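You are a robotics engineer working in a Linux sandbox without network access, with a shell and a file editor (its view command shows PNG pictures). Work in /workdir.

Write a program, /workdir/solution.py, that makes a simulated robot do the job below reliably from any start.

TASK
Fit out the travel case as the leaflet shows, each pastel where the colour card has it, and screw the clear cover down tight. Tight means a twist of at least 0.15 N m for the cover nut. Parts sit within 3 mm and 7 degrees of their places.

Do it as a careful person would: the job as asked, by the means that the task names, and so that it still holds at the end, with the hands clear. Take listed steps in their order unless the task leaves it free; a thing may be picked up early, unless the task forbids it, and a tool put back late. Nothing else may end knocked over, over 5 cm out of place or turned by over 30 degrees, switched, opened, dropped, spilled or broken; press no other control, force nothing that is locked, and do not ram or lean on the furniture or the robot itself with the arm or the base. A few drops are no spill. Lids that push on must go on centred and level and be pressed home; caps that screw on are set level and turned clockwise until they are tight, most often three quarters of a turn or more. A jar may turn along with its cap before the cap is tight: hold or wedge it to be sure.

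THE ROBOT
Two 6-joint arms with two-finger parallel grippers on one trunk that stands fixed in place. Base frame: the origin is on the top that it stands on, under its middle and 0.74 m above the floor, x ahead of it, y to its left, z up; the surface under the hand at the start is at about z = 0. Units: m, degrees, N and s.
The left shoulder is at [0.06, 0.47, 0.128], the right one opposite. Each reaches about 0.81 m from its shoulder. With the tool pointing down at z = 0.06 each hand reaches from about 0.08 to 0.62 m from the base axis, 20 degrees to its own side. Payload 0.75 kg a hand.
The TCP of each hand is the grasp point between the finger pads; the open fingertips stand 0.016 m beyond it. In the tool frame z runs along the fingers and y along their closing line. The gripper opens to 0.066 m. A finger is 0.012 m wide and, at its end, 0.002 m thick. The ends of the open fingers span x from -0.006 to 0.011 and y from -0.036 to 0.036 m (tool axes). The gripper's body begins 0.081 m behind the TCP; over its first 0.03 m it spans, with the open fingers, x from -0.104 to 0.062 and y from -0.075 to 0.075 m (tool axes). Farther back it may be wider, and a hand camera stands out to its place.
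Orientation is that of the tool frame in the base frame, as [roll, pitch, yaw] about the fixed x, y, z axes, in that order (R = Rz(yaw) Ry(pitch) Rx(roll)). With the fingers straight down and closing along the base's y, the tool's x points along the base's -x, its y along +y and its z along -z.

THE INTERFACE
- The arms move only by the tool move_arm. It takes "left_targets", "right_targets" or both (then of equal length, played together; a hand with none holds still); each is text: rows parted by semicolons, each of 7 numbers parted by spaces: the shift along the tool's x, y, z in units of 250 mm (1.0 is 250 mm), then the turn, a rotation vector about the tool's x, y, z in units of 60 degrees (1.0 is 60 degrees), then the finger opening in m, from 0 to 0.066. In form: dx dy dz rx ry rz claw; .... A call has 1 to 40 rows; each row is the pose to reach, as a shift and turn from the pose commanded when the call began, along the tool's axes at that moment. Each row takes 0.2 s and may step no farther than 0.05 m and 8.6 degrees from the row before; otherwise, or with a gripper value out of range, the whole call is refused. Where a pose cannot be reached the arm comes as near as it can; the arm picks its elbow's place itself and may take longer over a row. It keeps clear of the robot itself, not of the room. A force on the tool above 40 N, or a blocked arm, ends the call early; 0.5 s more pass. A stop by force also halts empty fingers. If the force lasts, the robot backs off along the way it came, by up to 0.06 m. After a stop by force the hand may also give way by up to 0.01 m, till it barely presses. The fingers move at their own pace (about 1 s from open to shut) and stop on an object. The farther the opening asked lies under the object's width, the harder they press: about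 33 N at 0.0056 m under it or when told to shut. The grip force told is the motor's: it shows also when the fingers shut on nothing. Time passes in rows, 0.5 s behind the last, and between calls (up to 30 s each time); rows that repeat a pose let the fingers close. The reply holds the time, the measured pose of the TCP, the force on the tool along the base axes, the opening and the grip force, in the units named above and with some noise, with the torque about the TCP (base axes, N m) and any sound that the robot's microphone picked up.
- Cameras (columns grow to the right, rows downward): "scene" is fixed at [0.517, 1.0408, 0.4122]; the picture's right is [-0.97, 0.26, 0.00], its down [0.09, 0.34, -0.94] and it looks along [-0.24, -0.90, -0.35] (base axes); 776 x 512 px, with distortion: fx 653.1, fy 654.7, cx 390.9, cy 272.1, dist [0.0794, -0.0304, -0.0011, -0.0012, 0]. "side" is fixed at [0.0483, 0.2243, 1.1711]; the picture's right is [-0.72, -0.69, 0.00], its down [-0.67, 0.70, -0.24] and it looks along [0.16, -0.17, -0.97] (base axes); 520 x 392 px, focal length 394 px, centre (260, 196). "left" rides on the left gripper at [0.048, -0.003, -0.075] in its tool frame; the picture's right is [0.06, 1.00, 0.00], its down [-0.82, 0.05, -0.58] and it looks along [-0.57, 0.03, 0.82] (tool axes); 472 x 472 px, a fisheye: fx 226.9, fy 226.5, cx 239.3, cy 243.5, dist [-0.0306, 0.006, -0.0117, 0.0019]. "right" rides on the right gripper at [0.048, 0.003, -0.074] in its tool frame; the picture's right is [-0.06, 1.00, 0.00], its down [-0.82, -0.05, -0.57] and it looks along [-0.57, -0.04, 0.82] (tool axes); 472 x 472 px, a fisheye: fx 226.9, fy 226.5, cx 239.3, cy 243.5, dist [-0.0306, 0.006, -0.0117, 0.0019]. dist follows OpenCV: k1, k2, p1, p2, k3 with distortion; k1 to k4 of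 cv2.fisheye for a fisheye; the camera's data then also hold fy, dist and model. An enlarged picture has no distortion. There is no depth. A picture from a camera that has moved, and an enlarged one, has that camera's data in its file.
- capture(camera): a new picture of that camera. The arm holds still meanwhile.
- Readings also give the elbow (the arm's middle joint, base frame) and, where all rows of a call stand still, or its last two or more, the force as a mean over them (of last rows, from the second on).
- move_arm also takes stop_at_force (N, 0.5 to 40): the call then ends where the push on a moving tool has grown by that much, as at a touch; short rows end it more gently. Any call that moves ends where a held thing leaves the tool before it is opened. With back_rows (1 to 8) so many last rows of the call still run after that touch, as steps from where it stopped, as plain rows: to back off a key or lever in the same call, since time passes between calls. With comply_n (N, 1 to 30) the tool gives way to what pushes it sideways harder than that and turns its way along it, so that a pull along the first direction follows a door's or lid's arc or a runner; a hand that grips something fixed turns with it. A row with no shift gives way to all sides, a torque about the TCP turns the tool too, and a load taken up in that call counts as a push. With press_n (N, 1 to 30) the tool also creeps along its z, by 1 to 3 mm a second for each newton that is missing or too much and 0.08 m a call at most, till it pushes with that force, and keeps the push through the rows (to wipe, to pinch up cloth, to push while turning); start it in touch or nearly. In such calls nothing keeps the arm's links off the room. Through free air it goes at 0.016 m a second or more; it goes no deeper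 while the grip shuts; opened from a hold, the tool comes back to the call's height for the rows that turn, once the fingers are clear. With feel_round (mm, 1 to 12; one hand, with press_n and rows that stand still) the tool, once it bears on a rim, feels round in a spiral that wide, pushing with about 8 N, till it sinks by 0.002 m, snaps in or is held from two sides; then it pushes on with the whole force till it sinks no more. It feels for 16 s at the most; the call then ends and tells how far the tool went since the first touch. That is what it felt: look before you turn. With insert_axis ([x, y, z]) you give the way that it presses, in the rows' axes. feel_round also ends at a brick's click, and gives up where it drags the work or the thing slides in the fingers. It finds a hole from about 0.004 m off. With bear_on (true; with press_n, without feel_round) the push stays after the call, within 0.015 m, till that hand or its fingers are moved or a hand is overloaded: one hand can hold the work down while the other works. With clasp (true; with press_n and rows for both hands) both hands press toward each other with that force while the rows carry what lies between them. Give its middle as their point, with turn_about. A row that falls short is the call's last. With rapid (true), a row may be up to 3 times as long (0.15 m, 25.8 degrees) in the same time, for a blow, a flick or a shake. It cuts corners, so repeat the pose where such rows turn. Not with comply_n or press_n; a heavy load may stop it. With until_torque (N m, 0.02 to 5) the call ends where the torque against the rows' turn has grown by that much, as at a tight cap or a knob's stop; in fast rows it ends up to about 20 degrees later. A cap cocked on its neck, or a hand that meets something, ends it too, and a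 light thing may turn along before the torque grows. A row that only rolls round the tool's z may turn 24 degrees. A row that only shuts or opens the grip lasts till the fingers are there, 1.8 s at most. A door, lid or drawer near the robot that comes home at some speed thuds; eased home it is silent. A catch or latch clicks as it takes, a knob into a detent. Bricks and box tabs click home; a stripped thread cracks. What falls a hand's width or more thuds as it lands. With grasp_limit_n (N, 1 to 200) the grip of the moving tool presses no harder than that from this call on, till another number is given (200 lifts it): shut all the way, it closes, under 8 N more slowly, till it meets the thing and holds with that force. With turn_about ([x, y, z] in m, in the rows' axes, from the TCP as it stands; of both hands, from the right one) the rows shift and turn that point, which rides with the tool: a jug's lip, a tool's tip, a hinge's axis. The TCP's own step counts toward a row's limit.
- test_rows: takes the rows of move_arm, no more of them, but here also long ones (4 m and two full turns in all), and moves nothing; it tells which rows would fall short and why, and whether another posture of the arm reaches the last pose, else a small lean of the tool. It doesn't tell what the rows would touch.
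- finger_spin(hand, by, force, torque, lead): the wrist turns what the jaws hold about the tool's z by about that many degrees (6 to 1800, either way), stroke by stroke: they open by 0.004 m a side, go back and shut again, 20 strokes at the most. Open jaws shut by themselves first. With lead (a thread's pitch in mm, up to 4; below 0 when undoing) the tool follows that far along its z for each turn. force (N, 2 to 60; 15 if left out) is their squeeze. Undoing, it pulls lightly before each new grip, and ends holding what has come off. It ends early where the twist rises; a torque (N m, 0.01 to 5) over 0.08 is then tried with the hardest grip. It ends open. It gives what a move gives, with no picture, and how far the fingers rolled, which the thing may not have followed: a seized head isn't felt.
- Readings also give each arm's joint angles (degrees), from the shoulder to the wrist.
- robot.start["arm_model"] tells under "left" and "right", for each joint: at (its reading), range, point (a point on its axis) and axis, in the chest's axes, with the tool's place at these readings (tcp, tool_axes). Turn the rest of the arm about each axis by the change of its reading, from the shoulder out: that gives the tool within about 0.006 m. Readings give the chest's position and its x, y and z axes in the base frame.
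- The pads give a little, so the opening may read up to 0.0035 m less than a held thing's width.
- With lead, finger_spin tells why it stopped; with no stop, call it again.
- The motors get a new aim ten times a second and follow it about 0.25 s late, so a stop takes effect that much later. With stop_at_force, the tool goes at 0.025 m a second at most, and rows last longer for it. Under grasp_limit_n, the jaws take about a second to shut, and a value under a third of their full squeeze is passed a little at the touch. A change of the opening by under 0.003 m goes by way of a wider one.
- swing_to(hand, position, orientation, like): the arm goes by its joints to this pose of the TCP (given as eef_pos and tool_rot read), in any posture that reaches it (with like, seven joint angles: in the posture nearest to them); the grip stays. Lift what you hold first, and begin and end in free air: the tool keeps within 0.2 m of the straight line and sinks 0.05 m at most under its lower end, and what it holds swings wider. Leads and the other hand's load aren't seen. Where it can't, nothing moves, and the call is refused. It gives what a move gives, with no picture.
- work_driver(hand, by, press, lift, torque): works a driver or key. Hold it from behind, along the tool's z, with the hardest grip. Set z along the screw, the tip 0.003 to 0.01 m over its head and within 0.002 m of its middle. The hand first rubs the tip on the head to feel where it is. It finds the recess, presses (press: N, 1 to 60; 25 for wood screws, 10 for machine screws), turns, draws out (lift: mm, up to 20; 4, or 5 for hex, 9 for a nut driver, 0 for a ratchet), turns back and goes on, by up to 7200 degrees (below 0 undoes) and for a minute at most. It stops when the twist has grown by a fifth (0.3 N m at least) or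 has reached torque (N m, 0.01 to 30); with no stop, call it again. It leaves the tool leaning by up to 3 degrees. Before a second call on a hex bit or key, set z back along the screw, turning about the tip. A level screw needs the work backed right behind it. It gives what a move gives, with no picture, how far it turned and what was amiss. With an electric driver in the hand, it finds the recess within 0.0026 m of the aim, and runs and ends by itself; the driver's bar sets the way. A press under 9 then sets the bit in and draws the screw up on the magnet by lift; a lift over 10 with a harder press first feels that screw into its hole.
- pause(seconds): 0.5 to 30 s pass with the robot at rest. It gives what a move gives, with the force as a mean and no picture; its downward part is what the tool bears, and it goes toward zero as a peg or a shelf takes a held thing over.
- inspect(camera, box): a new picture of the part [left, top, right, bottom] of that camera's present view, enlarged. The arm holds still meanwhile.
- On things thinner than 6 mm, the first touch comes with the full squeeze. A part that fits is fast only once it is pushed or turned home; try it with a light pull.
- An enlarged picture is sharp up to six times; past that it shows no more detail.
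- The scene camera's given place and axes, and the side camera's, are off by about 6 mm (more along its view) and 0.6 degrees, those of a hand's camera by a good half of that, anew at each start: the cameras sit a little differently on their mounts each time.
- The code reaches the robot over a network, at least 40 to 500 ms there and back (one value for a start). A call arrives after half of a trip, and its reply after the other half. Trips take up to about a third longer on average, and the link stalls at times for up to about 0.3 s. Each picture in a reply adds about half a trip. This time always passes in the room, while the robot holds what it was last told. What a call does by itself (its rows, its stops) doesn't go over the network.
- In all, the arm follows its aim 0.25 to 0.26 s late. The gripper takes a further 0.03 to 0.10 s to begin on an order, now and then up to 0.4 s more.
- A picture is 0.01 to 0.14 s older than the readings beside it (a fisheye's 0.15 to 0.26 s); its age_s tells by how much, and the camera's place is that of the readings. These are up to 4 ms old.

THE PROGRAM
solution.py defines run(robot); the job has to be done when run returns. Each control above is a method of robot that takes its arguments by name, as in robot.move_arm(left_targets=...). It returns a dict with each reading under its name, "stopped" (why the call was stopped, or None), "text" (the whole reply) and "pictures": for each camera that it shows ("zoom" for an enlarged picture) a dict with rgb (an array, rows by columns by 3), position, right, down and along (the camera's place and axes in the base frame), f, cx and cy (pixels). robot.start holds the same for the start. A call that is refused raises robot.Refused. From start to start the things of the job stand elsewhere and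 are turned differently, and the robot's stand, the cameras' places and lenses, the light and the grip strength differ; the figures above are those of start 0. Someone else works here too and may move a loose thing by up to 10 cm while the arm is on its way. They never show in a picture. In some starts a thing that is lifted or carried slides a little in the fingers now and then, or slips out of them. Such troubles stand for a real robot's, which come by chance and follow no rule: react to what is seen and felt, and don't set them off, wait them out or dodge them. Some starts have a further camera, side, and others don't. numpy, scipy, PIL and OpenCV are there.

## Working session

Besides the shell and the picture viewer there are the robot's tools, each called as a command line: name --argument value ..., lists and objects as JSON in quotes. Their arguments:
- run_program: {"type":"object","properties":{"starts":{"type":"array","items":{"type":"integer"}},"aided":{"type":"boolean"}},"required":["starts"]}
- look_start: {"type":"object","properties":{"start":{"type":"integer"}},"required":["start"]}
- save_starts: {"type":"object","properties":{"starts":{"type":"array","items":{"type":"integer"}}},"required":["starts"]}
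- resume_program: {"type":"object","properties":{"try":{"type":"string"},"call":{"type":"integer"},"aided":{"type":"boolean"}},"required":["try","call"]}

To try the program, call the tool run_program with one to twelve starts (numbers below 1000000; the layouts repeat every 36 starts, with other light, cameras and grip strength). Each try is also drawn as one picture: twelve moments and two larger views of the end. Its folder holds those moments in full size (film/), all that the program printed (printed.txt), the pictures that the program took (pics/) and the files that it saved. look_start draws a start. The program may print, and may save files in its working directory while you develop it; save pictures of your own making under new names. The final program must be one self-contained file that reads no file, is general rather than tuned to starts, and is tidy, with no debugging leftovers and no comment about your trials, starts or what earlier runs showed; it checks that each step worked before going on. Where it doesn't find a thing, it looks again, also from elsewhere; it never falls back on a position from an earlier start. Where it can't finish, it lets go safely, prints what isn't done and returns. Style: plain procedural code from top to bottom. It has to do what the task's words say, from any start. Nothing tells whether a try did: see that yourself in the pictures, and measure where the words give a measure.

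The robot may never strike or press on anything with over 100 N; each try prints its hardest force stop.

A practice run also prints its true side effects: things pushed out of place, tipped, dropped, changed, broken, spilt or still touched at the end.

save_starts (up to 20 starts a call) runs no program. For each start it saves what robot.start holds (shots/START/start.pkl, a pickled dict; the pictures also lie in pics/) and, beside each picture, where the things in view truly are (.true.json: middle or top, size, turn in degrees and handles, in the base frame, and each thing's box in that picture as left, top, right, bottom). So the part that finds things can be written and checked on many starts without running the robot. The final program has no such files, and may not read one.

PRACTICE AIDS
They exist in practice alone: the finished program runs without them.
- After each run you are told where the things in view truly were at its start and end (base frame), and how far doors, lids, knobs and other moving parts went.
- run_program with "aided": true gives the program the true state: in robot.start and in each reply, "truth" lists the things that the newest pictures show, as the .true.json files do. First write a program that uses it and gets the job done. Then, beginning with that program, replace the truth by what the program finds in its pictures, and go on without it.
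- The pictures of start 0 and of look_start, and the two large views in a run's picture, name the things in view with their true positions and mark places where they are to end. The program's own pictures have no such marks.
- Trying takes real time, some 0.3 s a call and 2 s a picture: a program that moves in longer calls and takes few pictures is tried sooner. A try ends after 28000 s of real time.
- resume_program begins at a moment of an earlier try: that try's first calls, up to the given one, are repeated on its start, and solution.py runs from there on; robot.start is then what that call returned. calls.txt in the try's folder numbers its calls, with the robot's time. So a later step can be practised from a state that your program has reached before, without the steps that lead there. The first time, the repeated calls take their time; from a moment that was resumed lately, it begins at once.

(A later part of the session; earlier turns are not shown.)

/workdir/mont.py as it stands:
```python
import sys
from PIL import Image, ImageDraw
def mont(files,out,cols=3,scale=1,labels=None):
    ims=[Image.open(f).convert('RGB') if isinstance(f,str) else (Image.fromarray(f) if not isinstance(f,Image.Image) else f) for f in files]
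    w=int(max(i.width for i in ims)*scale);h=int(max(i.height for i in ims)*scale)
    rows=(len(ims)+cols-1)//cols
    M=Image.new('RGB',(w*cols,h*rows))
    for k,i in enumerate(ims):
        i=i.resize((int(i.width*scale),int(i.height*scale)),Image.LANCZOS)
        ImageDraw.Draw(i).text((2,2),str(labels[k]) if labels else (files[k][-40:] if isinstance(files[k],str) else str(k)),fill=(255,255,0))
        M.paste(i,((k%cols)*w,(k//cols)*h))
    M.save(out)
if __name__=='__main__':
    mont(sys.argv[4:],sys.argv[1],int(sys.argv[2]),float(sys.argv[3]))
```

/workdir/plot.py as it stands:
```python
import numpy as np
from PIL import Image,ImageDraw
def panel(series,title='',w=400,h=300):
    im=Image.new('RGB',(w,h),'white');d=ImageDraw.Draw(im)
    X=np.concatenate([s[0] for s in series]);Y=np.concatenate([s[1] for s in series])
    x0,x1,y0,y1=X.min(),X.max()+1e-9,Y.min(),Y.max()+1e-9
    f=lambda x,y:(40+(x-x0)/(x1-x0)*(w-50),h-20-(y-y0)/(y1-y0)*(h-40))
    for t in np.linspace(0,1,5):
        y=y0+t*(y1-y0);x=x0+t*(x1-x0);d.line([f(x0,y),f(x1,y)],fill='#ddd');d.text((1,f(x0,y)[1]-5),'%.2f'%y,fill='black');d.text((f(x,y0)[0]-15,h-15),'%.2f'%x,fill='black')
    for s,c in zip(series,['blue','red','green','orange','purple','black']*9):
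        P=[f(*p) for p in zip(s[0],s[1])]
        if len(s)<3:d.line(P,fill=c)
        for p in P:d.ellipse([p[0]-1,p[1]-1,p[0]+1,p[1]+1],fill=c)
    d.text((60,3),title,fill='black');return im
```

```bash
cd /workdir && cat src/60_find.py src/70_plan.py
```

```text
# ---------------------------------------------------------------- finding the things

CELL = 2 * MM
TABLE_X, TABLE_Y = np.arange(-0.07, 0.7, CELL), np.arange(-0.575, 0.69, CELL)
CARD, LEAFLET = (0.303, 0.216), (0.426, 0.303)
CARD_FIELDS = [(up, across) for across in (102, 34, -34, -102) for up in (66, 108, 150)]
KNOB_TINT, NUT_TINT = np.array([0.55, 0.42, 0.33]), np.array([1, 0.85, 0.3])
SIDES = np.array([[1, 0], [-1, 0], [0, 1], [0, -1]])


def grid(xs, ys, z=0.0):
    return np.stack(np.broadcast_arrays(xs[:, None], ys[None], z), -1)


def edge_map(views, z):
    """The edges that the views show at this height over the table, as products xx, 2 xy and yy of a capped gradient."""
    total, weights = 0, 1e-3
    for view in views:
        image, seen = from_above(view, TABLE_X, TABLE_Y, z)
        along_x, along_y = np.gradient(np.log(image + 40), axis=(0, 1))
        xx, xy, yy = ((a * b).sum(2) for a, b in ((along_x, along_x), (along_x, along_y), (along_y, along_y)))
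        eye = view["camera"][:3, 3]
        weight = seen * (eye[2] / ((TABLE_X[:, None] - eye[0]) ** 2 + (TABLE_Y - eye[1]) ** 2 + eye[2] ** 2)) ** 4
        total, weights = total + np.dstack([xx, 2 * xy, yy]) * (weight / (xx + yy + 0.028 ** 2))[..., None], weights + weight
    return np.float32(total / weights[..., None])


def edge_along(edges, start, end):
    """For each cell of an edge map, how well an edge runs along the line between these offsets from it."""
    points = line_edges(start, end, 100)
    span = int(max(norm(start), norm(end)) / CELL) + 2
    x, y = (np.maximum(1 - abs(points[:, [axis]] / CELL - np.arange(-span, span + 1)), 0) for axis in (0, 1))
    cos, sin = points[0, 3:5]
    return cv2.filter2D(edges @ np.float32([sin * sin - 0.3, -sin * cos, cos * cos - 0.3]), -1, np.float32(x.T @ y / 70))


def outline(kind):
    """The lines around a thing's top, which is a rectangle or else a circle."""
    x, y, _ = SIZE[kind] / 2
    corners = ring_edges(1.04 * x, 0, 8)[:, :3] if x == y else np.array([[x, y, 0], [0, y, 0], [-x, y, 0], [-x, -y, 0], [0, -y, 0], [x, -y, 0]])
    return np.stack([corners, np.roll(corners, 1, 0)], 1)


def matches(edges, usable, lines, degrees, most):
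    """The poses, at any of these turns, at which all the lines lie on edges, with their scores and the best first."""
    scores = np.array([np.mean([np.log(np.maximum(edge_along(edges, *line), 0) + 0.1) for line in apply(turn("z", yaw * DEG), lines)], 0)
                       for yaw in degrees])
    best = np.exp(scores.max(0)) * usable
    rows, columns = np.nonzero((best == ndimage.maximum_filter(best, 11)) & (best > 0.2))
    order = np.argsort(-best[rows, columns])[:most]
    return [(best[i, j], flat(TABLE_X[i], TABLE_Y[j], 0, degrees[scores[:, i, j].argmax()] * DEG))
            for i, j in zip(rows[order], columns[order])]


def nearest_views(views, pose, count):
    """The nearest views that show all around the pose."""
    points = apply(pose, ring_edges(15 * MM, 10 * MM, 8)[:, :3])
    showing = [view for view in views if (sample(view["free"], project(view, points)) > 2).all()]
    return sorted(showing, key=lambda view: norm(eye_in(view, pose)))[:count]


def tint(view, pose, kind):
    """The colour of a thing's top as a share of that of the table around it."""
    length, width, height = SIZE[kind]
    top = ring_edges(1, height, 16)[:, :3] * [0.33 * length, 0.28 * width, 1]
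    around = project(view, apply(pose, np.concatenate([ring_edges(1, 0, 40)[:, :3] * (SIZE[kind] / 2 + gap) for gap in (0.022, 0.03, 0.04)])))
    ground = sample(view["image"], around)[sample(view["free"], around) > 2]
    return np.median(sample(view["image"], project(view, apply(pose, top))), 0) / np.percentile(ground, 65, axis=0)


def outside(pose, half, points):
    """How far points lie outside a box about this pose; negative within."""
    excess = abs(apply(inv(pose), points)) - half
    return norm(np.maximum(excess, 0), axis=-1) + np.minimum(excess.max(-1), 0)


def board_prints(views, pose, ups, acrosses):
    """What each view shows on a grid in the plane of a board, and where it shows that well."""
    points = apply(pose, grid(ups, acrosses))
    images, seen = [], []
    for view in views:
        pixels, ray = project(view, points), view["camera"][:3, 3] - points
        images.append(sample(view["image"], pixels))
        seen.append((sample(view["free"], pixels) > 3) & (ray @ pose[:3, 2] > 0.5 * norm(ray, axis=2)))
    return np.array(images), np.float32(seen)


def find_board(views, y, width, height):
    """The leaning board near y, as the plane on which the views agree about the print. Its pose is at the middle of
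    its foot, with x up the board and z out of its face."""
    step = 3 * MM

    def plane(values):
        return flat(values[0] / 100, y, 0, values[1] * 5 * DEG) @ turn("y", -60 * DEG)

    def agreement(values, blur, reach):
        images, seen = board_prints(views, plane(values), np.arange(0.02, height, step), np.arange(-reach, reach, step))
        fine, coarse = (ndimage.gaussian_filter(np.log(images[..., 2] + 20) * seen, (0, size, size))
                        / (ndimage.gaussian_filter(seen, (0, size, size)) + 1e-6) for size in (blur, 3 * blur))
        detail = (fine - coarse) * seen
        return detail.sum(0) ** 2 - (detail ** 2).sum(0), (detail ** 2).sum(0), seen.sum(0)

    def cost(values, blur):
        shared, energy, count = agreement(values, blur, 0.45 * width)
        return -shared.sum() / ((energy * (count - 1)).sum() + 1e-6)

    views = sorted(views, key=lambda view: abs(view["camera"][1, 3] - y) + 0.3 * abs(view["camera"][1, 2]))[:5]
    values = min(itertools.product(np.arange(44, 66, 1.5), range(-4, 5, 2)), key=lambda values: cost(values, 2))
    for blur in (2, 0.7):
        simplex = values + np.eye(3, 2) * blur / 2
        values = minimize(cost, values, (blur,), "Nelder-Mead", options={"initial_simplex": simplex, "xatol": 0.05, "fatol": 1}).x
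    shared, _, count = agreement(values, 0.7, width)
    printed = np.clip(np.maximum(shared / (count * (count - 1) + 1e-6), 0).mean(0), 0, 0.003)
    window = np.convolve(np.ones(round((width - 0.02) / step)), np.ones(5))
    dbg("board", values, cost(values, 0.7))  #D
    return plane(values) @ shift(y=np.convolve(printed, window, "same").argmax() * step - width)


def find_boards(views):
    """The colour card and the leaflet, each as its pose, width and height."""
    card = find_board(views, -0.15, *CARD)
    fields = [(up - 16, up + 16, across - 28, across + 28) for up, across in CARD_FIELDS] + [(38, 177.5, -141.7, 141.7)]
    edges = np.concatenate([box_edges(boxes_mm((*field, -0.1, 0, 1)), 12 * MM) for field in fields])
    fit = fit_pose(facing_views(views, card)[:3], lambda eye: edges, card, spread([3, 10, 3], [1.5, 0.3, 1]), (14, 5))
    dbg_fit("card", facing_views(views, card)[:1], lambda eye: edges, fit, card)  #D
    views = [masked(view, [apply(fit["pose"], edges[:, :3] * [1.25, 1.1, 1])]) for view in views]
    return [(fit["pose"], *CARD), (find_board(views, 0.3, *LEAFLET), *LEAFLET)]


def facing_views(views, card):
    """The views in the order of how well they show the card."""
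    ups, acrosses = np.linspace(0.04, 0.18, 9), np.linspace(-0.14, 0.14, 15)
    return sorted(views, key=lambda view: -board_prints([view], card, ups, acrosses)[1].mean() / norm(eye_in(view, card)) ** 0.3)


def read_card(views, card):
    """The colour of each field of the card, as a share of that of the paper beside it."""
    colours = []
    for up, across in CARD_FIELDS:
        acrosses = np.linspace(across - 22, across + 22, 20) * MM
        images, seen = board_prints(views, card, (up + np.array([-11, -10, 10, 11])) * MM, acrosses)
        paper, clear = board_prints(views, card, np.linspace(9, 32, 8) * MM, acrosses)
        shares = [np.median(image[part > 0], 0) / np.percentile(white[rest > 0], 80, axis=0)
                  for image, part, white, rest in zip(images, seen, paper, clear) if part.mean() > 0.5 and rest.mean() > 0.3]
        if not shares:
            raise Trouble("the colour card can't be read")
        colours.append(np.median(shares, 0))
    return np.array(colours)


def open_table(world, margin):
    """Which cells of the table lie so far from the fixtures."""
    points = grid(TABLE_X, TABLE_Y)
    fixtures = [(world["case"], (0.082, 0.161, 1)), (world["case"] @ shift(-0.08), (0.022, 0.055, 1))]
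    fixtures += [(flat(*pose[:2, 3], 0, yaw_of(pose)) @ shift(0.2), (0.2, width / 2, 1)) for pose, width, _ in world["boards"]]
    fixtures += [(world["rack"], (0.035, 0.044, 1))] if "rack" in world else []
    fixtures += [(shift(*arm["shoulder"]) @ shift(-0.1), (0.17, 0.085, 1)) for arm in world["arms"]]
    return np.all([outside(pose, half, points) > margin for pose, half in fixtures], 0) & (norm(points, axis=-1) > 0.055)


def fit_boxes(views, boxes, found):
    """The best fit of a body on the table, from any of these matches."""
    edges = box_edges(boxes, 4 * MM)
    fits = [fit_pose(nearest_views(views, pose, 4), lambda eye: unhidden(edges, boxes, eye), pose, spread([6, 6, 0.2], [0.05, 0.05, 3]), (9, 3))
            for _, pose in found if nearest_views(views, pose, 1)]
    dbg("boxes", [round(float(fit["share"]), 2) for fit in fits])  #D
    if not fits:
        raise Trouble("the rack or the tray is not in sight")
    return level(max(fits, key=lambda fit: fit["share"])["pose"], 0)


def find_rack(world, views):
    """The rack, by the tops of its three dividers."""
    lines = np.concatenate([outline("divider") + [0, y, 0] for y in ROW_X])
    poses = matches(edge_map(views, 26 * MM), open_table(world, 35 * MM), lines, range(0, 180, 6), 2)
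    return fit_boxes(views, np.r_[solid("rack"), boxes_mm(*[(-63, 63, y - 2.5, y + 2.5, 4, 26.6, 2) for y in ROW_X / MM])], poses)


def find_tray(world, views):
    return fit_boxes(views, TRAY_BOXES, matches(edge_map(views, 11 * MM), open_table(world, 0.1), outline("tray"), range(-20, 21, 2), 2))


def cover_around(views, knob):
    """The cover's pose about its knob: the turn at which its outline is a step to a darker tint."""
    outline = box_edges(solid("cover"), 4 * MM)
    outline = outline[outline[:, 2] < MM, :3]
    outward = np.sign(outline) * (abs(outline) > SIZE["cover"] / 2) * 3 * MM
    poses = [flat(*knob[:3, 3], yaw) for yaw in np.arange(0, 180, 0.5) * DEG]
    score = 0
    for view in views:
        pixels = [project(view, np.array([apply(pose, outline + side * outward + [0, 0, 1.5 * MM]) for pose in poses])) for side in (1, -1)]
        seen = np.all([sample(view["free"], part) > 2 for part in pixels], 0)
        outer, inner = (np.log(sample(view["image"], part)[..., 0] + 5) for part in pixels)
        score = score + (seen * np.interp(outer - inner, (-0.3, -0.06, 0.06, 0.2, 0.4), (0, -1, 1, 1, 0))).sum(1)
    dbg("cover score", score.max(), np.sort(score)[-30])  #D
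    return poses[score.argmax()]


def floor_under(world, pose):
    return TRAY_FLOOR if outside(world["tray"], SIZE["tray"] * [0.5, 0.5, 9], pose[:3, 3]) < 0 else 0.0


def recognise(world, views, kind, expected, doubt):
    """What the views show of a thing of this kind near the pose: its pose, its colour and the evidence for it."""
    mark = "knob" if kind == "cover" else kind
    fit = fit_pose(views, SHAPE[mark], expected, doubt, (8, 3))
    thing = {"kind": kind, "pose": fit["pose"], "evidence": 0}
    for view in nearest_views(views, fit["pose"], 1):
        colour = tint(view, fit["pose"], mark)
        unlike = {"pastel": norm(world["colours"] - colour, axis=1).min(), "cover": norm(colour - KNOB_TINT),
                  "nut": norm(colour / colour[0] - NUT_TINT), "divider": 0}[kind]
        thing.update(colour=colour, evidence=fit["share"] + min(0.5 * norm(colour - 1), 0.3) - 2 * max(unlike - 0.17, 0))
    if len(views) == 1: dbg_fit(kind, views, SHAPE[mark], fit, expected); dbg("   evidence", round(thing["evidence"], 2), thing.get("colour"))  #D
    return thing


def find_loose(world, views, kind):
    """All that looks like a thing of this kind on the open table."""
    mark = "knob" if kind == "cover" else kind
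    degrees = range(0, 180, 12) if kind == "pastel" else [0]
    found = []
    for score, pose in matches(edge_map(views, SIZE[mark][2] + MM), open_table(world, 6 * MM), outline(mark), degrees, 20):
        if score > 0.5 and nearest_views(views, pose, 1):
            thing = recognise(world, nearest_views(views, pose, 2), kind, level(pose, floor_under(world, pose)), spread([3, 3, 1], [0.1, 0.1, 8]))
            found.append({**thing, "evidence": thing["evidence"] + 2 * (score - 0.7)})
    return [thing for thing in found if thing["evidence"] > 0.5]
# ---------------------------------------------------------------- choosing grips and ways

TRAVEL_HEIGHT = 0.088
JOINT_RANGE = np.array([[-125, -35, 15, -100, 15, -166], [125, 77, 152, 100, 121, 166]]) * DEG
PAD = np.array([3.8, 0, 12]) * MM


def obstacles(world, moving=None):
    """All that is known to stand in the room, the table first, as the frames and half sizes of boxes."""
    bodies = [(world["case"], np.concatenate([CASE_BOXES, CASE_FITTINGS, *world["fitted"].values()])), (np.eye(4), ROBOT_BOXES),
              (world["rack"], solid("rack")), (world["tray"], TRAY_BOXES)]
    bodies += [(pose, np.array([[0, height + 0.01, -width / 2 - 0.008, width / 2 + 0.008, -0.1, 0.004]])) for pose, width, height in world["boards"]]
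    bodies += [(thing["pose"], solid(thing["kind"])) for thing in world["loose"] if thing is not moving]
    frames = [inv(pose @ shift(*(box[0:6:2] + box[1:6:2]) / 2)) for pose, boxes in bodies for box in boxes]
    return np.array(frames), np.concatenate([(boxes[:, 1:6:2] - boxes[:, 0:6:2]) / 2 for _, boxes in bodies])


def gaps(room, points):
    """How far the nearest of the points stays from each obstacle."""
    frames, halves = room
    return (abs(frames[:, :3, :3] @ np.transpose(points) + frames[:, :3, 3:]) - halves[..., None]).max(1).min(1)


def grips(kind):
    """The ways to hold a thing: the tool's pose in the thing's frame, the width held, the opening before and a cost."""
    length, width, _ = SIZE["knob" if kind == "cover" else kind]
    yaws = {"pastel": (0, 90, 180, 270), "divider": (0, 180), "cover": (90, 270), "nut": range(0, 360, 30)}[kind]
    tips = {"pastel": (8.5, 13), "divider": (11.5,), "cover": (6,), "nut": (4,)}[kind]
    found = []
    for yaw, lean, tip in itertools.product(yaws, np.arange(-30, 41, 10) * DEG, tips):
        across = length if yaw % 180 else width
        height = (tip + 4 * np.cos(lean) + 5.6 * abs(np.sin(lean))) * MM
        pad = PAD * [kind != "nut", 1, 1]
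        found.append({"tool": down(0, 0, height, yaw * DEG, lean) @ shift(*-pad), "width": across, "opening": across + 11 * MM,
                      "cost": (4 if lean > 0 else 16) * lean ** 2 + 6 * (tip > tips[0]) + 2 * (across > width), "fits": across == width and not (kind == "nut" and lean)})
    return found


def strain(arm, tool):
    """How awkward it is for the arm to come down to this pose; infinite where it can't."""
    if norm(tool[:3, 3] - HAND * tool[:3, 2] - arm["shoulder"]) > UPPER_ARM + FOREARM:
        return np.inf
    q = np.array([joints(arm, shift(z=lift) @ tool) for lift in (0, max(TRAVEL_HEIGHT - tool[2, 3], 0))])
    if (q < JOINT_RANGE[0]).any() or (q > JOINT_RANGE[1]).any():
        return np.inf
    return 8 * max(0.95 - q[0, 2], 0) ** 2 + q[0, 3] ** 2 + 0.05 * q[0, 5] ** 2


def within_reach(arm, tool):
    """The pose, drawn toward the shoulder as far as needed."""
    x, y, z = tool[:3, 3] - HAND * tool[:3, 2] - arm["shoulder"]
    excess = max(1 - np.sqrt(0.585 ** 2 - z ** 2) / np.hypot(x, y), 0)
    return shift(-excess * x, -excess * y) @ tool


def effort(room, arm, pose, grip):
    """The cost of having the fingers around a thing at this pose."""
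    tool = pose @ grip["tool"]
    cost = strain(arm, tool)
    if cost == np.inf:
        return cost
    gap = gaps(room, apply(tool, hand_points(grip["opening"]))).min()
    return cost + np.interp(gap / MM, (-1, 0, 2, 6), (20, 8, 0.6, 0), left=np.inf)


def holds(world, room, kind, pose):
    """Each arm and grip that can hold a thing at this pose, with its cost, the easiest first."""
    found = [(grip["cost"] + effort(room, arm, pose, grip), arm, grip) for grip in grips(kind) for arm in world["arms"]]
    return sorted((hold for hold in found if hold[0] < np.inf), key=lambda hold: hold[0])


def direct_move(room, firsts, goals):
    """The cheapest way to one of the goals in one grip: its cost, the arm, the grip and the goal."""
    moves = [(cost + effort(room, arm, goal, grip), arm, grip, goal) for cost, arm, grip in firsts for goal in goals]
    return min(moves, key=lambda move: move[0], default=[np.inf])


def move_by_table(room, firsts, lasts):
    """The first half of the cheapest way on which the thing is laid on the table and taken up anew."""
    spots = [point for point in grid(np.arange(0.09, 0.46, 0.025), np.arange(-0.4, 0.41, 0.025)).reshape(-1, 3) if gaps(room, [point])[1:].min() > 0.034]
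    spots = sorted(spots, key=lambda point: norm(point - [0.2, 0, 0]))[:50]
    moves = []
    for point, yaw in itertools.product(spots, np.arange(0, 360, 30) * DEG):
        spot = flat(*point, yaw)
        halves = [min(((cost + strain(arm, spot @ grip["tool"]), arm, grip) for cost, arm, grip in options[:8]), key=lambda half: half[0], default=[np.inf])
                  for options in (firsts, lasts)]
        moves.append((halves[0][0] + halves[1][0], spot, halves))
    for cost, spot, halves in sorted(moves, key=lambda move: move[0]):
        if cost < np.inf and all(effort(room, arm, spot, grip) < strain(arm, spot @ grip["tool"]) + 0.4 for _, arm, grip in halves):
            return cost, *halves[0][1:], spot
    return [np.inf]


def raised(pose, height=TRAVEL_HEIGHT):
    return shift(z=max(height - pose[2, 3], 0)) @ pose


def way_through(arm, poses):
    """Poses from each of these to the next, by the joints but at a steadily changing height."""
    way = []
    for start, end in zip(poses, poses[1:]):
        leg = by_joints(arm, start, end, 0.032)
        way += [shift(z=z - pose[2, 3]) @ pose for pose, z in zip(leg, np.linspace(start[2, 3], end[2, 3], len(leg) + 1)[1:])]
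    return way


def follow(arm, way):
    commands = [arm["command"]]
    for pose in way:
        commands += straight(commands[-1], command_for(arm, pose), 0.045, 8.3)
    send(arm, commands[1:] + commands[-1:] * 2)


def rise(arm, height=TRAVEL_HEIGHT):
    """Lift the tool straight up, and synchronise the arm there if that is needed."""
    lift = height - tool_of(arm)[2, 3]
    if lift > 3 * MM:
        send(arm, straight(arm["command"], shift(z=lift + 6 * MM) @ arm["command"], 0.012))
    if not arm["in step"]:
        swing(arm, shift(z=5 * MM) @ tool_of(arm))


def resting_pose(arm):
    return down(0.33, 0.45 * arm["side"], 0.23, 0, -10 * DEG)


def park(arm):
    if apart(tool_of(arm), resting_pose(arm)) > 0.03 or tool_of(arm)[2, 3] < 0.2:
        rise(arm)
        follow(arm, way_through(arm, [tool_of(arm), down(0.3, 0.25 * arm["side"], 0.2), resting_pose(arm)]))


def travel(world, arm, tool):
    """Rise, cross over on the clearest way and come down to the pose, with the other arm out of the way."""
    park(next(other for other in world["arms"] if other is not arm))
    rise(arm)
    room, points = obstacles(world), hand_points(arm["opening"])
    if arm["load"]:
        points = np.r_[points, apply(arm["load"]["held"], box_edges(solid(arm["load"]["kind"]), 20 * MM)[:, :3])]
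    start, end = raised(tool_of(arm)), raised(tool)
    detours = [[down(x, y * arm["side"], z, yaw_of(pose) + np.pi) for pose in (start, end)]
               for x, y, z in ((0.36, 0.2, 0.1), (0.25, 0.15, 0.1), (0.33, 0.33, 0.1), (0.3, 0.2, 0.16))]
    best = -np.inf, []
    for detour in [[]] + detours:
        way = way_through(arm, [start, *detour, end])
        gap = min((gaps(room, apply(pose, points)).min() for pose in way[:-1]), default=1)
        best = max(best, (gap, way), key=lambda entry: entry[0])
        if gap > 8 * MM:
            break
    dbg("travel", arm["name"], "gap", round(best[0] / MM), len(detour), len(best[1]))  #D
    if best[0] < -3 * MM:
        raise Trouble("there is no clear way")
    follow(arm, best[1] + [end] + straight(end, tool, 0.012))
```

```bash
cd /workdir && cat src/75_survey.py src/80_handle.py src/90_job.py; cat lib.py sf.py
```

```text
# ---------------------------------------------------------------- looking the table over

LOOKOUTS = ((0.49, 0.40, 0.25, 0, 10), (0.45, 0.17, 0.28, 0, 30), (0.43, 0.12, 0.22, 0, 0), (0.26, 0.06, 0.2, -60, 0),
            (0.09, 0.13, 0.2, -80, 0), (0.14, 0.22, 0.2, -70, -15), (0.28, 0.26, 0.2, -20, -10), (0.33, 0.45, 0.23, 0, -10))


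def look_around(world):
    """Views of the whole table from high above, by one hand after the other."""
    views = []
    for arm in world["arms"]:
        park(arm)
    for arm in world["arms"]:
        arm["opening"] = OPEN
        for x, y, z, yaw, lean in LOOKOUTS:
            follow(arm, way_through(arm, [tool_of(arm), down(x, y * arm["side"], z, yaw * arm["side"] * DEG, lean * DEG)]))
            views.append(look(arm))
    return views


def survey(world):
    """Find the fixtures and calibrate the arms. Gives the views that were taken."""
    views = look_around(world)
    for arm in world["arms"]:
        calibrate_mount(arm, [view for view in views if view["arm"] is arm])
    for view in map(posed, views):
        score, pose = rough_case(view)
        seen = sight_case(world, view, pose, spread(10, 2), (16, 6)) if score > 0.45 else None
        if seen is not None:
            world["case"] = seen
    if "case" not in world:
        raise Trouble("the case is not in sight")
    calibrate(world)
    views = [posed(view) for view in views]
    world["boards"] = find_boards(views)
    world["colours"] = read_card(views, world["boards"][0][0])
    world["rack"] = find_rack(world, views)
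    world["tray"] = find_tray(world, views)
    world["loose"] = [{"kind": "divider", "pose": world["rack"] @ shift(0, y, RACK_FLOOR)} for y in ROW_X]
    for arm in world["arms"]:
        for x, y, z, yaw, lean in ((-0.06, 0.06, 0.12, 0, 0), (0, 0.05, 0.11, -90, 15), (0, 0.13, 0.1, -170, 0)):
            travel(world, arm, within_reach(arm, world["case"] @ down(x, y * arm["side"], z, yaw * arm["side"] * DEG, lean * DEG)))
            sight_case(world, look(arm), world["case"], spread(3, 0.7), (6,))
    calibrate(world)
    return [posed(view) for view in views]


def take_stock(world, views):
    """Note where the parts lie that are still to be fitted."""
    wanted = [place["kind"] for place in world["to do"] if place["kind"] != "divider"]
    found = [thing for kind in sorted(set(wanted)) for thing in find_loose(world, views, kind)]
    for thing in found:
        thing["evidence"] -= 0.25 * sum(apart(thing["pose"], pose) < 10 * MM for pose in world["vacant"])
    world["loose"] = [thing for thing in world["loose"] if thing["kind"] == "divider"]
    for thing in sorted(found, key=lambda thing: -thing["evidence"]):
        if thing["kind"] in wanted and all(apart(thing["pose"], other["pose"]) > 17 * MM for other in world["loose"]):
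            if thing["kind"] == "cover":
                thing["pose"] = cover_around(nearest_views(views, thing["pose"], 3), thing["pose"])
            wanted.remove(thing["kind"])
            world["loose"].append(thing)
    world["stock taken"] = True
    dbg("STOCK missing", wanted, [(t["kind"], round(float(t["evidence"]), 2)) for t in world["loose"][-3:] if "evidence" in t], len(found))  #D


def choices(world, place):
    """The loose things that belong at the place. Pastels are shared out among all open pockets by their colours."""
    things = [thing for thing in world["loose"] if thing["kind"] == place["kind"]]
    if place["kind"] != "pastel" or not things:
        return things
    pockets = [other for other in world["to do"] if other["kind"] == "pastel"]
    unlike = np.array([[norm(thing["colour"] - world["colours"][pocket["field"]]) for pocket in pockets] for thing in things])
    return [things[i] for i, j in zip(*linear_sum_assignment(np.minimum(unlike, 0.5))) if pockets[j] is place and unlike[i, j] < 0.36]
# ---------------------------------------------------------------- taking up and setting down

SQUEEZE = {"divider": 200, "pastel": 14, "cover": 200, "nut": 20}
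ENTRY = {"divider": 23 * MM, "pastel": 6 * MM, "cover": 17 * MM, "nut": 14 * MM}
PLAY = {"divider": 0.6 * MM, "pastel": 1.2 * MM, "cover": 1.2 * MM, "nut": 0.8 * MM}
HOVER = {"divider": 36 * MM, "pastel": 25 * MM, "cover": 31 * MM, "nut": 28 * MM}


def take_off_list(things, thing):
    things[:] = [other for other in things if other is not thing]


def look_at(world, arm, thing):
    """Find the thing's pose anew from close by."""
    view = look(arm)
    seen = recognise(world, [view], thing["kind"], thing["pose"], spread([4, 4, 0.7], [0.3, 0.3, 3 if thing["kind"] == "divider" else 8]))
    if seen["evidence"] < 0.68:
        world["vacant"].append(thing["pose"])
        world["stock taken"] = False
        raise Trouble(f"the {thing['kind']} is not where it was")
    if thing["kind"] == "cover":
        seen["pose"] = flat(*seen["pose"][:3, 3], yaw_of(thing["pose"]))
    thing.update(seen)


def take_up(world, arm, thing, grip):
    kind, held = thing["kind"], inv(grip["tool"])
    glide(arm, shift(z=22 * MM) @ thing["pose"] @ grip["tool"])
    if lower(arm, held, thing["pose"], 10 * MM, 4 * MM) > 3 * MM:
        raise Trouble(f"the fingers don't get around the {kind}")
    set_fingers(arm, 0, SQUEEZE[kind])
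    dbg("width", arm["width"])  #D
    if not -4 * MM < arm["width"] - grip["width"] < 2 * MM or arm["width"] < 2 * MM:
        set_fingers(arm, min(max(grip["opening"], arm["width"] + 6 * MM), OPEN))
        raise Trouble(f"the fingers missed the {kind}")
    take_off_list(world["loose"], thing)
    arm["load"] = thing
    held[[0, 2], 3] = (inv(tool_of(arm)) @ thing["pose"])[[0, 2], 3]
    thing.update(held=held, grip=grip)


def look_at_load(arm):
    """Find how the thing lies in the fingers. Gives the view, less what the thing hides."""
    view, thing = look(arm), arm["load"]
    kind, closing = thing["kind"], abs(thing["held"][1, :3])
    expected = view["tool"] @ thing["held"]
    views = [view] * (kind in ("divider", "cover")) + [look_closely(view, apply(expected, SIZE[kind] * [0, 0, 0.7]), 0.5 * SIZE[kind][0] + 9 * MM)]
    fit = fit_pose(views, SHAPE[kind], expected, spread((1.5 - closing) * [1, 1, 0.4], 0.7 + 1.5 * closing), (16, 5))
    dbg_fit("held", views, SHAPE[kind], fit, expected)  #D
    if fit["share"] > 0.4:
        thing["held"] = inv(view["tool"]) @ fit["pose"]
    return masked(view, [apply(view["tool"] @ thing["held"], box_edges(solid("knob" if kind == "cover" else kind), 8 * MM)[:, :3])])


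def let_go(world, arm):
    thing, arm["load"] = arm["load"], None
    thing["pose"] = tool_of(arm) @ thing["held"]
    world["loose"].append(thing)
    set_fingers(arm, thing["grip"]["opening"])
    rise(arm)


def lay_down(world, arm, spot):
    """Lay what the hand holds on the table."""
    thing = arm["load"]
    travel(world, arm, shift(z=18 * MM) @ spot @ inv(thing["held"]))
    look_at_load(arm)
    lower(arm, thing["held"], spot, 2 * MM, 3 * MM)
    let_go(world, arm)
    thing["pose"] = level(thing["pose"], spot[2, 3])


def case_as_seen(world, view):
    seen = sight_case(world, view, world["case"], spread(2, 0.5), (4,))
    return world["case"] if seen is None else seen


def insert(world, arm, seat):
    """Line up what the hand holds with its seat, a pose in the case's frame, and lower it home."""
    thing = arm["load"]
    kind, goal = thing["kind"], world["case"] @ seat
    for _ in range(6):
        travel(world, arm, shift(z=HOVER[kind]) @ goal @ inv(thing["held"]))
        goal = case_as_seen(world, look_at_load(arm)) @ seat
        off = untwist(inv(goal) @ tool_of(arm) @ thing["held"])
        dbg("line up", off * U)  #D
        if norm(off[3:5]) > 4 * DEG:
            continue
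        left = lower(arm, thing["held"], goal, ENTRY[kind], PLAY[kind])
        dbg("LEFT", kind, round(left / MM, 1))  #D
        if left < (13 * MM if kind == "nut" else 3 * MM):
            return
    raise Trouble(f"the {kind} does not go home")


def screw_down(arm):
    for _ in range(8):
        reply = note(arm, arm["robot"].finger_spin(hand=arm["name"], by=1800, force=15, torque=0.22, lead=1))
        arm["in step"] = False
        dbg(reply["text"])  #D
        if reply["stopped"] or "twist" in reply["text"] or _ > 3:
            break
    arm["command"] = command_for(arm, tool_of(arm))
# ---------------------------------------------------------------- the job

def list_places():
    """The places to fill, in the leaflet's order, with their poses in the case's frame."""
    places = [{"kind": "divider", "name": f"divider {k + 1}", "seat": flat(0, y, SLOT_FLOOR)} for k, y in enumerate(SLOT_Y)]
    places += [{"kind": "pastel", "name": f"pastel {k % 3 + 1} of bay {k // 3 + 1}", "seat": flat(x, y, POCKET_FLOOR, np.pi / 2), "field": k}
               for k, (y, x) in enumerate(itertools.product(BAY_Y, ROW_X))]
    places += [{"kind": "cover", "name": "the cover", "seat": flat(0, 0, CASE_TOP, np.pi / 2)}]
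    return places + [{"kind": "nut", "name": f"nut {k + 1}", "seat": flat(0, y, CASE_TOP + SIZE["cover"][2])} for k, y in enumerate(STUD_Y)]


def plan(world, thing, place):
    """The arm, the grip and the goal for the thing's next move, and whether that is its last."""
    room, kind = obstacles(world, thing), thing["kind"]
    goals = [world["case"] @ place["seat"] @ turn("z", yaw * DEG) for yaw in range(0, 360, 30 if kind == "nut" else 180)]
    firsts, lasts = holds(world, room, kind, thing["pose"]), holds(world, room, kind, goals[0])
    direct = direct_move(room, [hold for hold in firsts if hold[2]["fits"]], goals)
    by_table = move_by_table(room, firsts, [hold for hold in lasts if hold[2]["fits"]]) if direct[0] > 3 else [np.inf]
    dbg("PLAN", place["name"], round(direct[0], 1), round(by_table[0], 1))  #D
    if min(direct[0], by_table[0]) == np.inf:
        raise Trouble(f"no grip takes the {kind} to its place")
    return (*direct[1:], True) if direct[0] < by_table[0] + 2.5 else (*by_table[1:], False)


def check_seat(world, arm, thing, place):
    view = look(arm)
    kind = thing["kind"]
    corners = apply(place["seat"], box_edges(solid("knob" if kind == "cover" else kind), 1)[:, :3])
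    box = np.r_[np.c_[corners.min(0) - MM, corners.max(0) + MM].ravel(), 0][None]
    goal = case_as_seen({**world, "fitted": {**world["fitted"], place["name"]: box}}, view) @ place["seat"]
    view = look_closely(view, apply(goal, SIZE[kind] * [0, 0, 0.7]), 0.5 * SIZE[kind][0] + 9 * MM)
    fit = fit_pose([view], SHAPE[kind], goal, spread(2, 3), (16, 5))
    dbg_fit("seated", [view], SHAPE[kind], fit, goal)  #D
    world["fitted"][place["name"]] = box
    take_off_list(world["loose"], thing)


def advance(world, place):
    """Move the part for this place once. Tells whether it is home now."""
    if not world["stock taken"] or not choices(world, place):
        take_stock(world, look_around(world))
    if not choices(world, place):
        raise Trouble("it is nowhere in sight")
    thing = min(choices(world, place), key=lambda thing: apart(thing["pose"], world["case"] @ place["seat"]))
    arm, grip, goal, last = plan(world, thing, place)
    arm["opening"] = grip["opening"]
    travel(world, arm, raised(thing["pose"] @ grip["tool"], 0.075))
    look_at(world, arm, thing)
    if all(other is not thing for other in choices(world, place)):
        return False
    take_up(world, arm, thing, grip)
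    if not last:
        lay_down(world, arm, goal)
        return False
    insert(world, arm, inv(world["case"]) @ goal)
    if thing["kind"] == "nut":
        screw_down(arm)
    let_go(world, arm)
    glide(arm, tool_of(arm))
    check_seat(world, arm, thing, place)
    return True


def fill(world, place):
    for _ in range(6):
        try:
            if advance(world, place):
                return
        except Trouble as trouble:
            dbg("TROUBLE", trouble)  #D
            for arm in world["arms"]:
                if arm["load"]:
                    raise
    raise Trouble("it failed too often")


def run(robot):
    world = {"arms": [new_arm(name, robot) for name in ("left", "right")], "to do": list_places(), "fitted": {}, "vacant": []}
    try:
        for arm in world["arms"][::-1]:
            note(arm, robot.start)
            swing(arm, resting_pose(arm))
        take_stock(world, survey(world))
        while world["to do"]:
            fill(world, world["to do"][0])
            world["to do"].pop(0)
    except Trouble as trouble:
        print(f"Not done: {', '.join(place['name'] for place in world['to do'][:1])} ({trouble}).")
    for arm in world["arms"]:
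        park(arm)
import pickle,sys,glob,time,os
sys.path.insert(0,'/workdir')
for _f in sorted(glob.glob('/workdir/src/*.py')): exec(compile(open(_f).read(),_f,'exec'))
from plot import panel
from mont import mont
np.set_printoptions(precision=2,suppress=True,linewidth=200)
U=np.array([1e3]*3+[180/np.pi]*3)
def overlay(view,items,z=2,crop=None):
    im=cv2.resize(view['rgb'],None,fx=z,fy=z,interpolation=cv2.INTER_CUBIC)
    fr=cv2.resize(view['free'],None,fx=z,fy=z)>0.5
    im[fr^ndimage.binary_erosion(fr)]=(255,0,255)
    for (pts),c in zip(items,[(0,255,0),(255,0,0),(0,255,255),(255,255,0)]*20):
        for u in (project(view,pts)+.5)*z:
            if 0<=u[0]<im.shape[1] and 0<=u[1]<im.shape[0]: im[int(u[1]),int(u[0])]=c
    if crop is not None:
        c=(project(view,np.array([crop[0]]))[0]+.5)*z;return cv2.getRectSubPix(im,(crop[1],crop[1]),(float(int(c[0]))+.5,float(int(c[1]))+.5))
    return im
def shp(view,shape,pose): return apply(pose,shape(eye_in(view,pose))[:,:3])
def rd(r,h):
    T=shift(*r[h+'_eef_pos']);T[:3,:3]=Rotation.from_euler('xyz',r[h+'_tool_rot'],degrees=True).as_matrix();return T
def dbg(*a):
    if VERB[0]: print(*a)
VERB=[0];DBG=[]
def dbg_fit(name,views,shape,fit,expected):
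    DBG.append((views[-1],fit,shape));dbg('fit',name,fit['count'],round(fit['share'],2),untwist(inv(expected)@fit['pose'])*U)
def loadfits(d):
    F,K=pickle.load(open(d+'/fits.pkl','rb'))
    return [(n,{**v,'free':cv2.distanceTransform(np.unpackbits(fr)[:v['rgb'][...,0].size].reshape(v['rgb'].shape[:2]),cv2.DIST_L2,3),'image':cv2.GaussianBlur(np.float32(v['rgb']),(0,0),.6)},P,T) for n,v,fr,P,T in F],K
def ray(v,u):
    x,y=(u[0]-v['cx'])/v['f'],(u[1]-v['cy'])/v.get('fy',v['f'])
    if v.get('model')=='fisheye': x,y=cv2.fisheye.undistortPoints(np.array([[[x,y]]],float),np.eye(3),np.array(v['dist'],float))[0,0]
    d=v['camera'][:3,:3]@[x,y,1];return v['camera'][:3,3],d/norm(d)
def tri(obs):
    R=[ray(v,u) for v,u in obs];A=[np.eye(3)-np.outer(d,d) for o,d in R];P=np.linalg.solve(sum(A),sum(a@o for a,(o,d) in zip(A,R)));return P,[round(norm(a@(P-o))*1e3,2) for a,(o,d) in zip(A,R)]
def onz(v,u,z):
    o,d=ray(v,u);return o+d*(z-o[2])/d[2]
def fat(w,v):
    a=w['arms'][v['hand']=='right'];a['reading'],a['width']=v['reading'],v['opening'];return new_view(a,v,v['aim'])
def loadworld(s):
    d=sorted(glob.glob('/workdir/runs/01[56]_start%d'%s))[0];_,K=pickle.load(open(d+'/fits.pkl','rb'));w=K['world']
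    return w,[fat(w,v) for v in K['views']],[(t,fat(w,v)) for t,v in K['close']]
SS=(0,1,3,4,5,15,17,18,24,27,31,34)
N='red orange yellow blue purple pink brown green teal black grey white'.split()
_lw=loadworld
def loadworld(s):
    w,V,C=_lw(s);w.update(pickle.load(open('/workdir/WW.pkl','rb'))[s]);return w,V,C
# show fits: sf.py cols size run:idx,idx.. run:idx..   (idx may end in c for a crop)
from lib import *
I=[];L=[];S=int(sys.argv[2])
for a in sys.argv[3:]:
    r,ix=a.split(':');F,_=loadfits('runs/%s_start%s'%tuple(r.split('_')))
    for i in ix.split(','):
        n,v,P,T=F[int(i.rstrip('c'))];z=2 if len(v['rgb'])<S or i[-1]=='c' else 1
        im=overlay(v,[],z)
        for u in (project(v,P)+.5)*z: cv2.circle(im,(int(u[0]),int(u[1])),int(len(im)>1.3*S and i[-1]!='c'),(0,255,0),-1)
        if i[-1]=='c': c=(project(v,P.mean(0))+.5)*z;im=cv2.getRectSubPix(im,(S,S),(int(c[0])+.5,int(c[1])+.5))
        I.append(cv2.resize(im,(S,S),interpolation=cv2.INTER_AREA));L.append('%s %s %s %d'%(r,i,n,len(v['rgb'])))
mont(I,'v/a.png',int(sys.argv[1]),1,L)
```

```bash
cd /workdir && grep -n -A22 -E '^(269|304) t:|^(269|304) ' runs/018_start15/dbg.txt | cut -c1-260 | head -70; ls runs/018_start15 runs/018_start15/film; ls runs/018_*/ -d
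```

```text
256:269 STOPPED the grip shut on nothing
257:269 t: 515.6
258-left_eef_pos: [0.3866, 0.2394, 0.0487]
259-left_tool_rot: [-179.8, -1.3, 134.3]
260-left_force: [-3.3, 0.5, 1.4]
261-left_mean force: [-3.14, 0.95, 1.44]
262-left_torque: [0.05, 0.1, 0.24]
263-left_grip_width: 0.0231
264-left_grasp_force: 13.6
265-left_joint angles: [35.2, 16.9, 0.0, 102.9, 0.0, 61.6, -10.5]
266-left_elbow: [0.1782, 0.387, 0.398]
267-right_eef_pos: [0.3214, -0.4482, 0.2274]
268-right_tool_rot: [176.2, -13.4, -179.1]
269-right_force: [-0.7, -0.3, -0.2]
270-right_mean force: [0.13, -0.15, 0.12]
271-right_torque: [0.02, 0.0, -0.01]
272-right_grip_width: 0.0269
273-right_grasp_force: 0.0
274-right_joint angles: [1.7, -9.7, 0.0, 102.1, 4.1, 100.9, 1.5]
275-right_elbow: [0.0678, -0.47, 0.4341]
276-chest position: [0.0, -0.0001, 0.1279]
277-chest axes: [[1.0, 0.0, 0.0], [0.0, 1.0, 0.0], [0.0, 0.0, 1.0]]
278-fingers rolled: 160.0
279-strokes: 2
--
313:304 STOPPED the arm has no room for the strokes
314:304 t: 608.9
315-left_eef_pos: [0.3328, 0.4468, 0.2252]
316-left_tool_rot: [178.1, -10.2, 179.3]
317-left_force: [0.9, 0.3, 0.1]
318-left_torque: [-0.01, -0.01, 0.02]
319-left_grip_width: 0.0339
320-left_grasp_force: 0.1
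321-left_joint angles: [5.6, -9.4, 0.0, 101.7, -1.0, 98.1, 4.6]
322-left_elbow: [0.07, 0.4689, 0.4342]
323-right_eef_pos: [0.391, -0.034, 0.0531]
324-right_tool_rot: [-174.8, 0.8, 81.5]
325-right_force: [2.2, 3.5, 0.3]
326-right_torque: [0.11, -0.02, 0.1]
327-right_grip_width: 0.0224
328-right_grasp_force: 12.8
329-right_joint angles: [51.3, 47.2, 0.0, 49.6, 4.1, 86.4, 149.5]
330-right_elbow: [0.2231, -0.2661, 0.2881]
331-chest position: [0.0, -0.0001, 0.1279]
332-chest axes: [[1.0, 0.0, 0.0], [0.0, 1.0, 0.0], [0.0, 0.0, 1.0]]
333-fingers rolled: 188.0
334-strokes: 5
335-stopped: the arm has no room for the strokes
336-309 fit#51 case 550 0.25 [-0.28  0.41  2.1   0.32 -0.    0.09]
runs/018_start15:
calls.txt
dbg.txt
film
film.png
fits.pkl
log.pkl
pics
printed.txt
solution.py

runs/018_start15/film:
00_0s.png
01_24s.png
02_47s.png
03_92s.png
04_128s.png
05_162s.png
06_202s.png
07_252s.png
08_314s.png
09_391s.png
10_516s.png
11_622s.png
runs/018_start0/
runs/018_start15/
runs/018_start24/
```

View /workdir/start0/pics/000_scene.png

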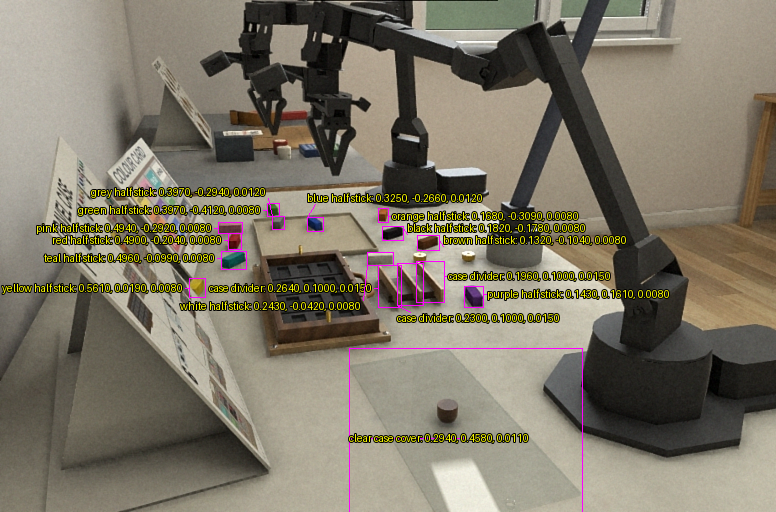

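```bash
cd /workdir && grep -n -E 'cover|held|line up|LEFT' runs/018_start15/dbg.txt | tr -s ' ' | tail -32 | cut -c1-150; echo; grep -E 'cover|held|line up|LEFT' runs/018_start0/dbg.txt | tr -s ' ' | tail -22 | cut -c1-150
```

```text
30:47 cover score 357.97012869517016 131.0116888682048
31:47 STOCK missing [] [('cover', 1.35), ('pastel', 1.34), ('pastel', 1.33)] 20
46:62 fit#18 held 56 0.59 [ 0.29 0.19 -0.55 -0.19 -0.78 -0.55]
68:87 fit#20 held 57 0.57 [-0.37 0.02 0.48 0.32 0.34 -0.38]
70:87 line up [-0.84 1.26 27.04 0.64 0.32 -0.26]
82:97 LEFT pastel 1.1
98:118 fit#25 held 55 0.59 [ 0.45 0.15 -0.97 -0.09 -0.37 -0.4 ]
100:118 line up [ 0.01 0.56 28.33 -0.37 -0.56 -0.51]
117:133 LEFT pastel 0.7
135:155 fit#30 held 54 0.6 [-1.76 -0.26 -1.28 -0.15 1.21 -0.12]
137:155 line up [ 0.35 1.67 27.35 0.38 0.96 -0.39]
149:165 LEFT pastel 0.0
152:170 PLAN the cover 0.1 inf
154:174 fit#34 cover 65 0.6 [ 0.67 -0.1 0.46 -0.02 0.01 1.31]
166:187 fit#35 held 191 0.71 [-0.12 0.53 1.12 -0.23 0.59 0.55]
168:187 line up [ 2.38 1.8 29.86 0.35 0.41 0.28]
183:200 LEFT cover 8.9
185:204 fit#37 held 193 0.46 [-0.02 2.31 0.87 -3.94 0.69 -0.38]
187:204 line up [-0.05 3.81 23.12 -2.91 0.05 -0.27]
200:215 LEFT cover 9.8
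202:219 fit#39 held 200 0.67 [-0.04 -2.63 -0.53 0.74 -0.06 1.83]
204:219 line up [ 1.41 0.17 29.18 0.91 -0.61 1.96]
220:233 LEFT cover 1.1
236:253 fit#44 held 64 0.61 [ 0.1 0.09 -0.31 0.49 0.15 0. ]
238:253 line up [-4.85 3.23 22.89 1.52 0.47 0.32]
255:268 LEFT nut 6.6
296:291 fit#49 held 60 0.6 [-0.17 0.21 0.71 -0.34 0.07 0. ]
298:291 line up [-0.23 -0.64 18.14 -1.35 0.22 0.02]
312:303 LEFT nut 3.9

202 LEFT pastel -0.3
207 PLAN the cover 0.2 inf
210 fit#36 cover 65 0.49 [-0.06 -0.55 0.29 -0.02 -0.01 0.32]
223 fit#37 held 194 0.74 [ 0.04 -4.23 1.78 -2.36 -0.14 -0.21]
223 line up [ 3.07 -4.78 29.82 -2.29 -0.52 -0.11]
237 LEFT cover 17.7
241 fit#39 held 203 0.68 [-0.04 -7.03 0.84 -1.73 0.28 0.19]
241 line up [-2.4 -4.09 31.72 -1.79 0.24 0.07]
252 LEFT cover 18.5
256 fit#41 held 213 0.64 [ 0.05 -5.76 0.56 -1.32 -0.23 -0.15]
256 line up [-2.8 -3.21 32.35 -1.39 -0.38 0. ]
268 LEFT cover 19.0
272 fit#43 held 220 0.63 [-0. -4.81 0.69 -3.04 0.15 0.03]
272 line up [ 0.24 -2.05 29.44 -2.93 -0.34 -0.01]
282 LEFT cover 19.4
286 fit#45 held 225 0.62 [ 0.03 -3.87 0.55 -1.99 -0.11 0.01]
286 line up [-1.01 -2.61 32.36 -2.15 -0.23 0.01]
297 LEFT cover 19.9
301 fit#47 held 235 0.63 [ 0.01 -4.75 0.69 -2.88 0.11 0.31]
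301 line up [-0.57 -2.17 31.59 -2.81 -0.13 0.03]
311 LEFT cover 20.2
311 TROUBLE the cover does not go home
```

```bash
cd /workdir && ls runs/018_start15/pics | tr '\n' ' '; python3 - <<'E'
from lib import *
L=pickle.load(open('runs/018_start15/log.pkl','rb'))
I=[];T=[]
for i,(n,k,r) in enumerate(L):
    if n in('capture','inspect') and 170<=i<=256:
        p=list(r['pictures'].values())[0];I.append(p['rgb']);T.append('%d %s'%(i,n))
print(T)
sel=[0,1,7,8,10,11]
mont([cv2.resize(I[i],(600,600),interpolation=cv2.INTER_CUBIC) for i in sel],'v/a.png',3,1,[T[i] for i in sel])
E
```

```text
000_left.json 000_left.png 000_right.json 000_right.png 000_scene.json 000_scene.png 000_side.json 000_side.png 005_left.json 005_left.png 007_left.json 007_left.png 010_left.json 010_left.png 012_left.json 012_left.png 015_left.json 015_left.png 017_left.json 017_left.png 020_left.json 020_left.png 022_left.json 022_left.png 025_right.json 025_right.png 027_right.json 027_right.png 030_right.json 030_right.png 032_right.json 032_right.png 035_right.json 035_right.png 037_right.json 037_right.png 040_right.json 040_right.png 042_right.json 042_right.png 045_left.json 045_left.png 047_left.json 047_left.png 050_left.json 050_left.png 055_right.json 055_right.png 057_right.json 057_right.png 060_right.json 060_right.png 063_right.json 063_right.png 077_right.json 077_right.png 078_zoom.json 078_zoom.png 095_left.json 095_left.png 108_left.json 108_left.png 109_zoom.json 109_zoom.png 125_left.json 125_left.png 126_zoom.json 126_zoom.png 131_right.json 131_right.png 143_right.json 143_right.png 144_zoom.json 144_zoom.png 165_right.json 165_right.png 166_zoom.json 166_zoom.png 170_right.json 170_right.png 184_right.json 184_right.png 185_zoom.json 185_zoom.png 200_right.json 200_right.png 201_zoom.json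 201_zoom.png 206_left.json 206_left.png 219_left.json 219_left.png 220_zoom.json 220_zoom.png 238_left.json 238_left.png 239_zoom.json 239_zoom.png 254_left.json 254_left.png 255_zoom.json 255_zoom.png 274_left.json 274_left.png 275_zoom.json 275_zoom.png 278_left.json 278_left.png 290_left.json 290_left.png 291_zoom.json 291_zoom.png 314_left.json 314_left.png 315_zoom.json 315_zoom.png 319_right.json 319_right.png 331_right.json 331_right.png 332_zoom.json 332_zoom.png 352_right.json 352_right.png 353_zoom.json 353_zoom.png ['170 inspect', '174 capture', '186 capture', '187 inspect', '203 capture', '204 inspect', '218 capture', '219 inspect', '237 capture', '238 inspect', '241 capture', '252 capture', '253 inspect']
```

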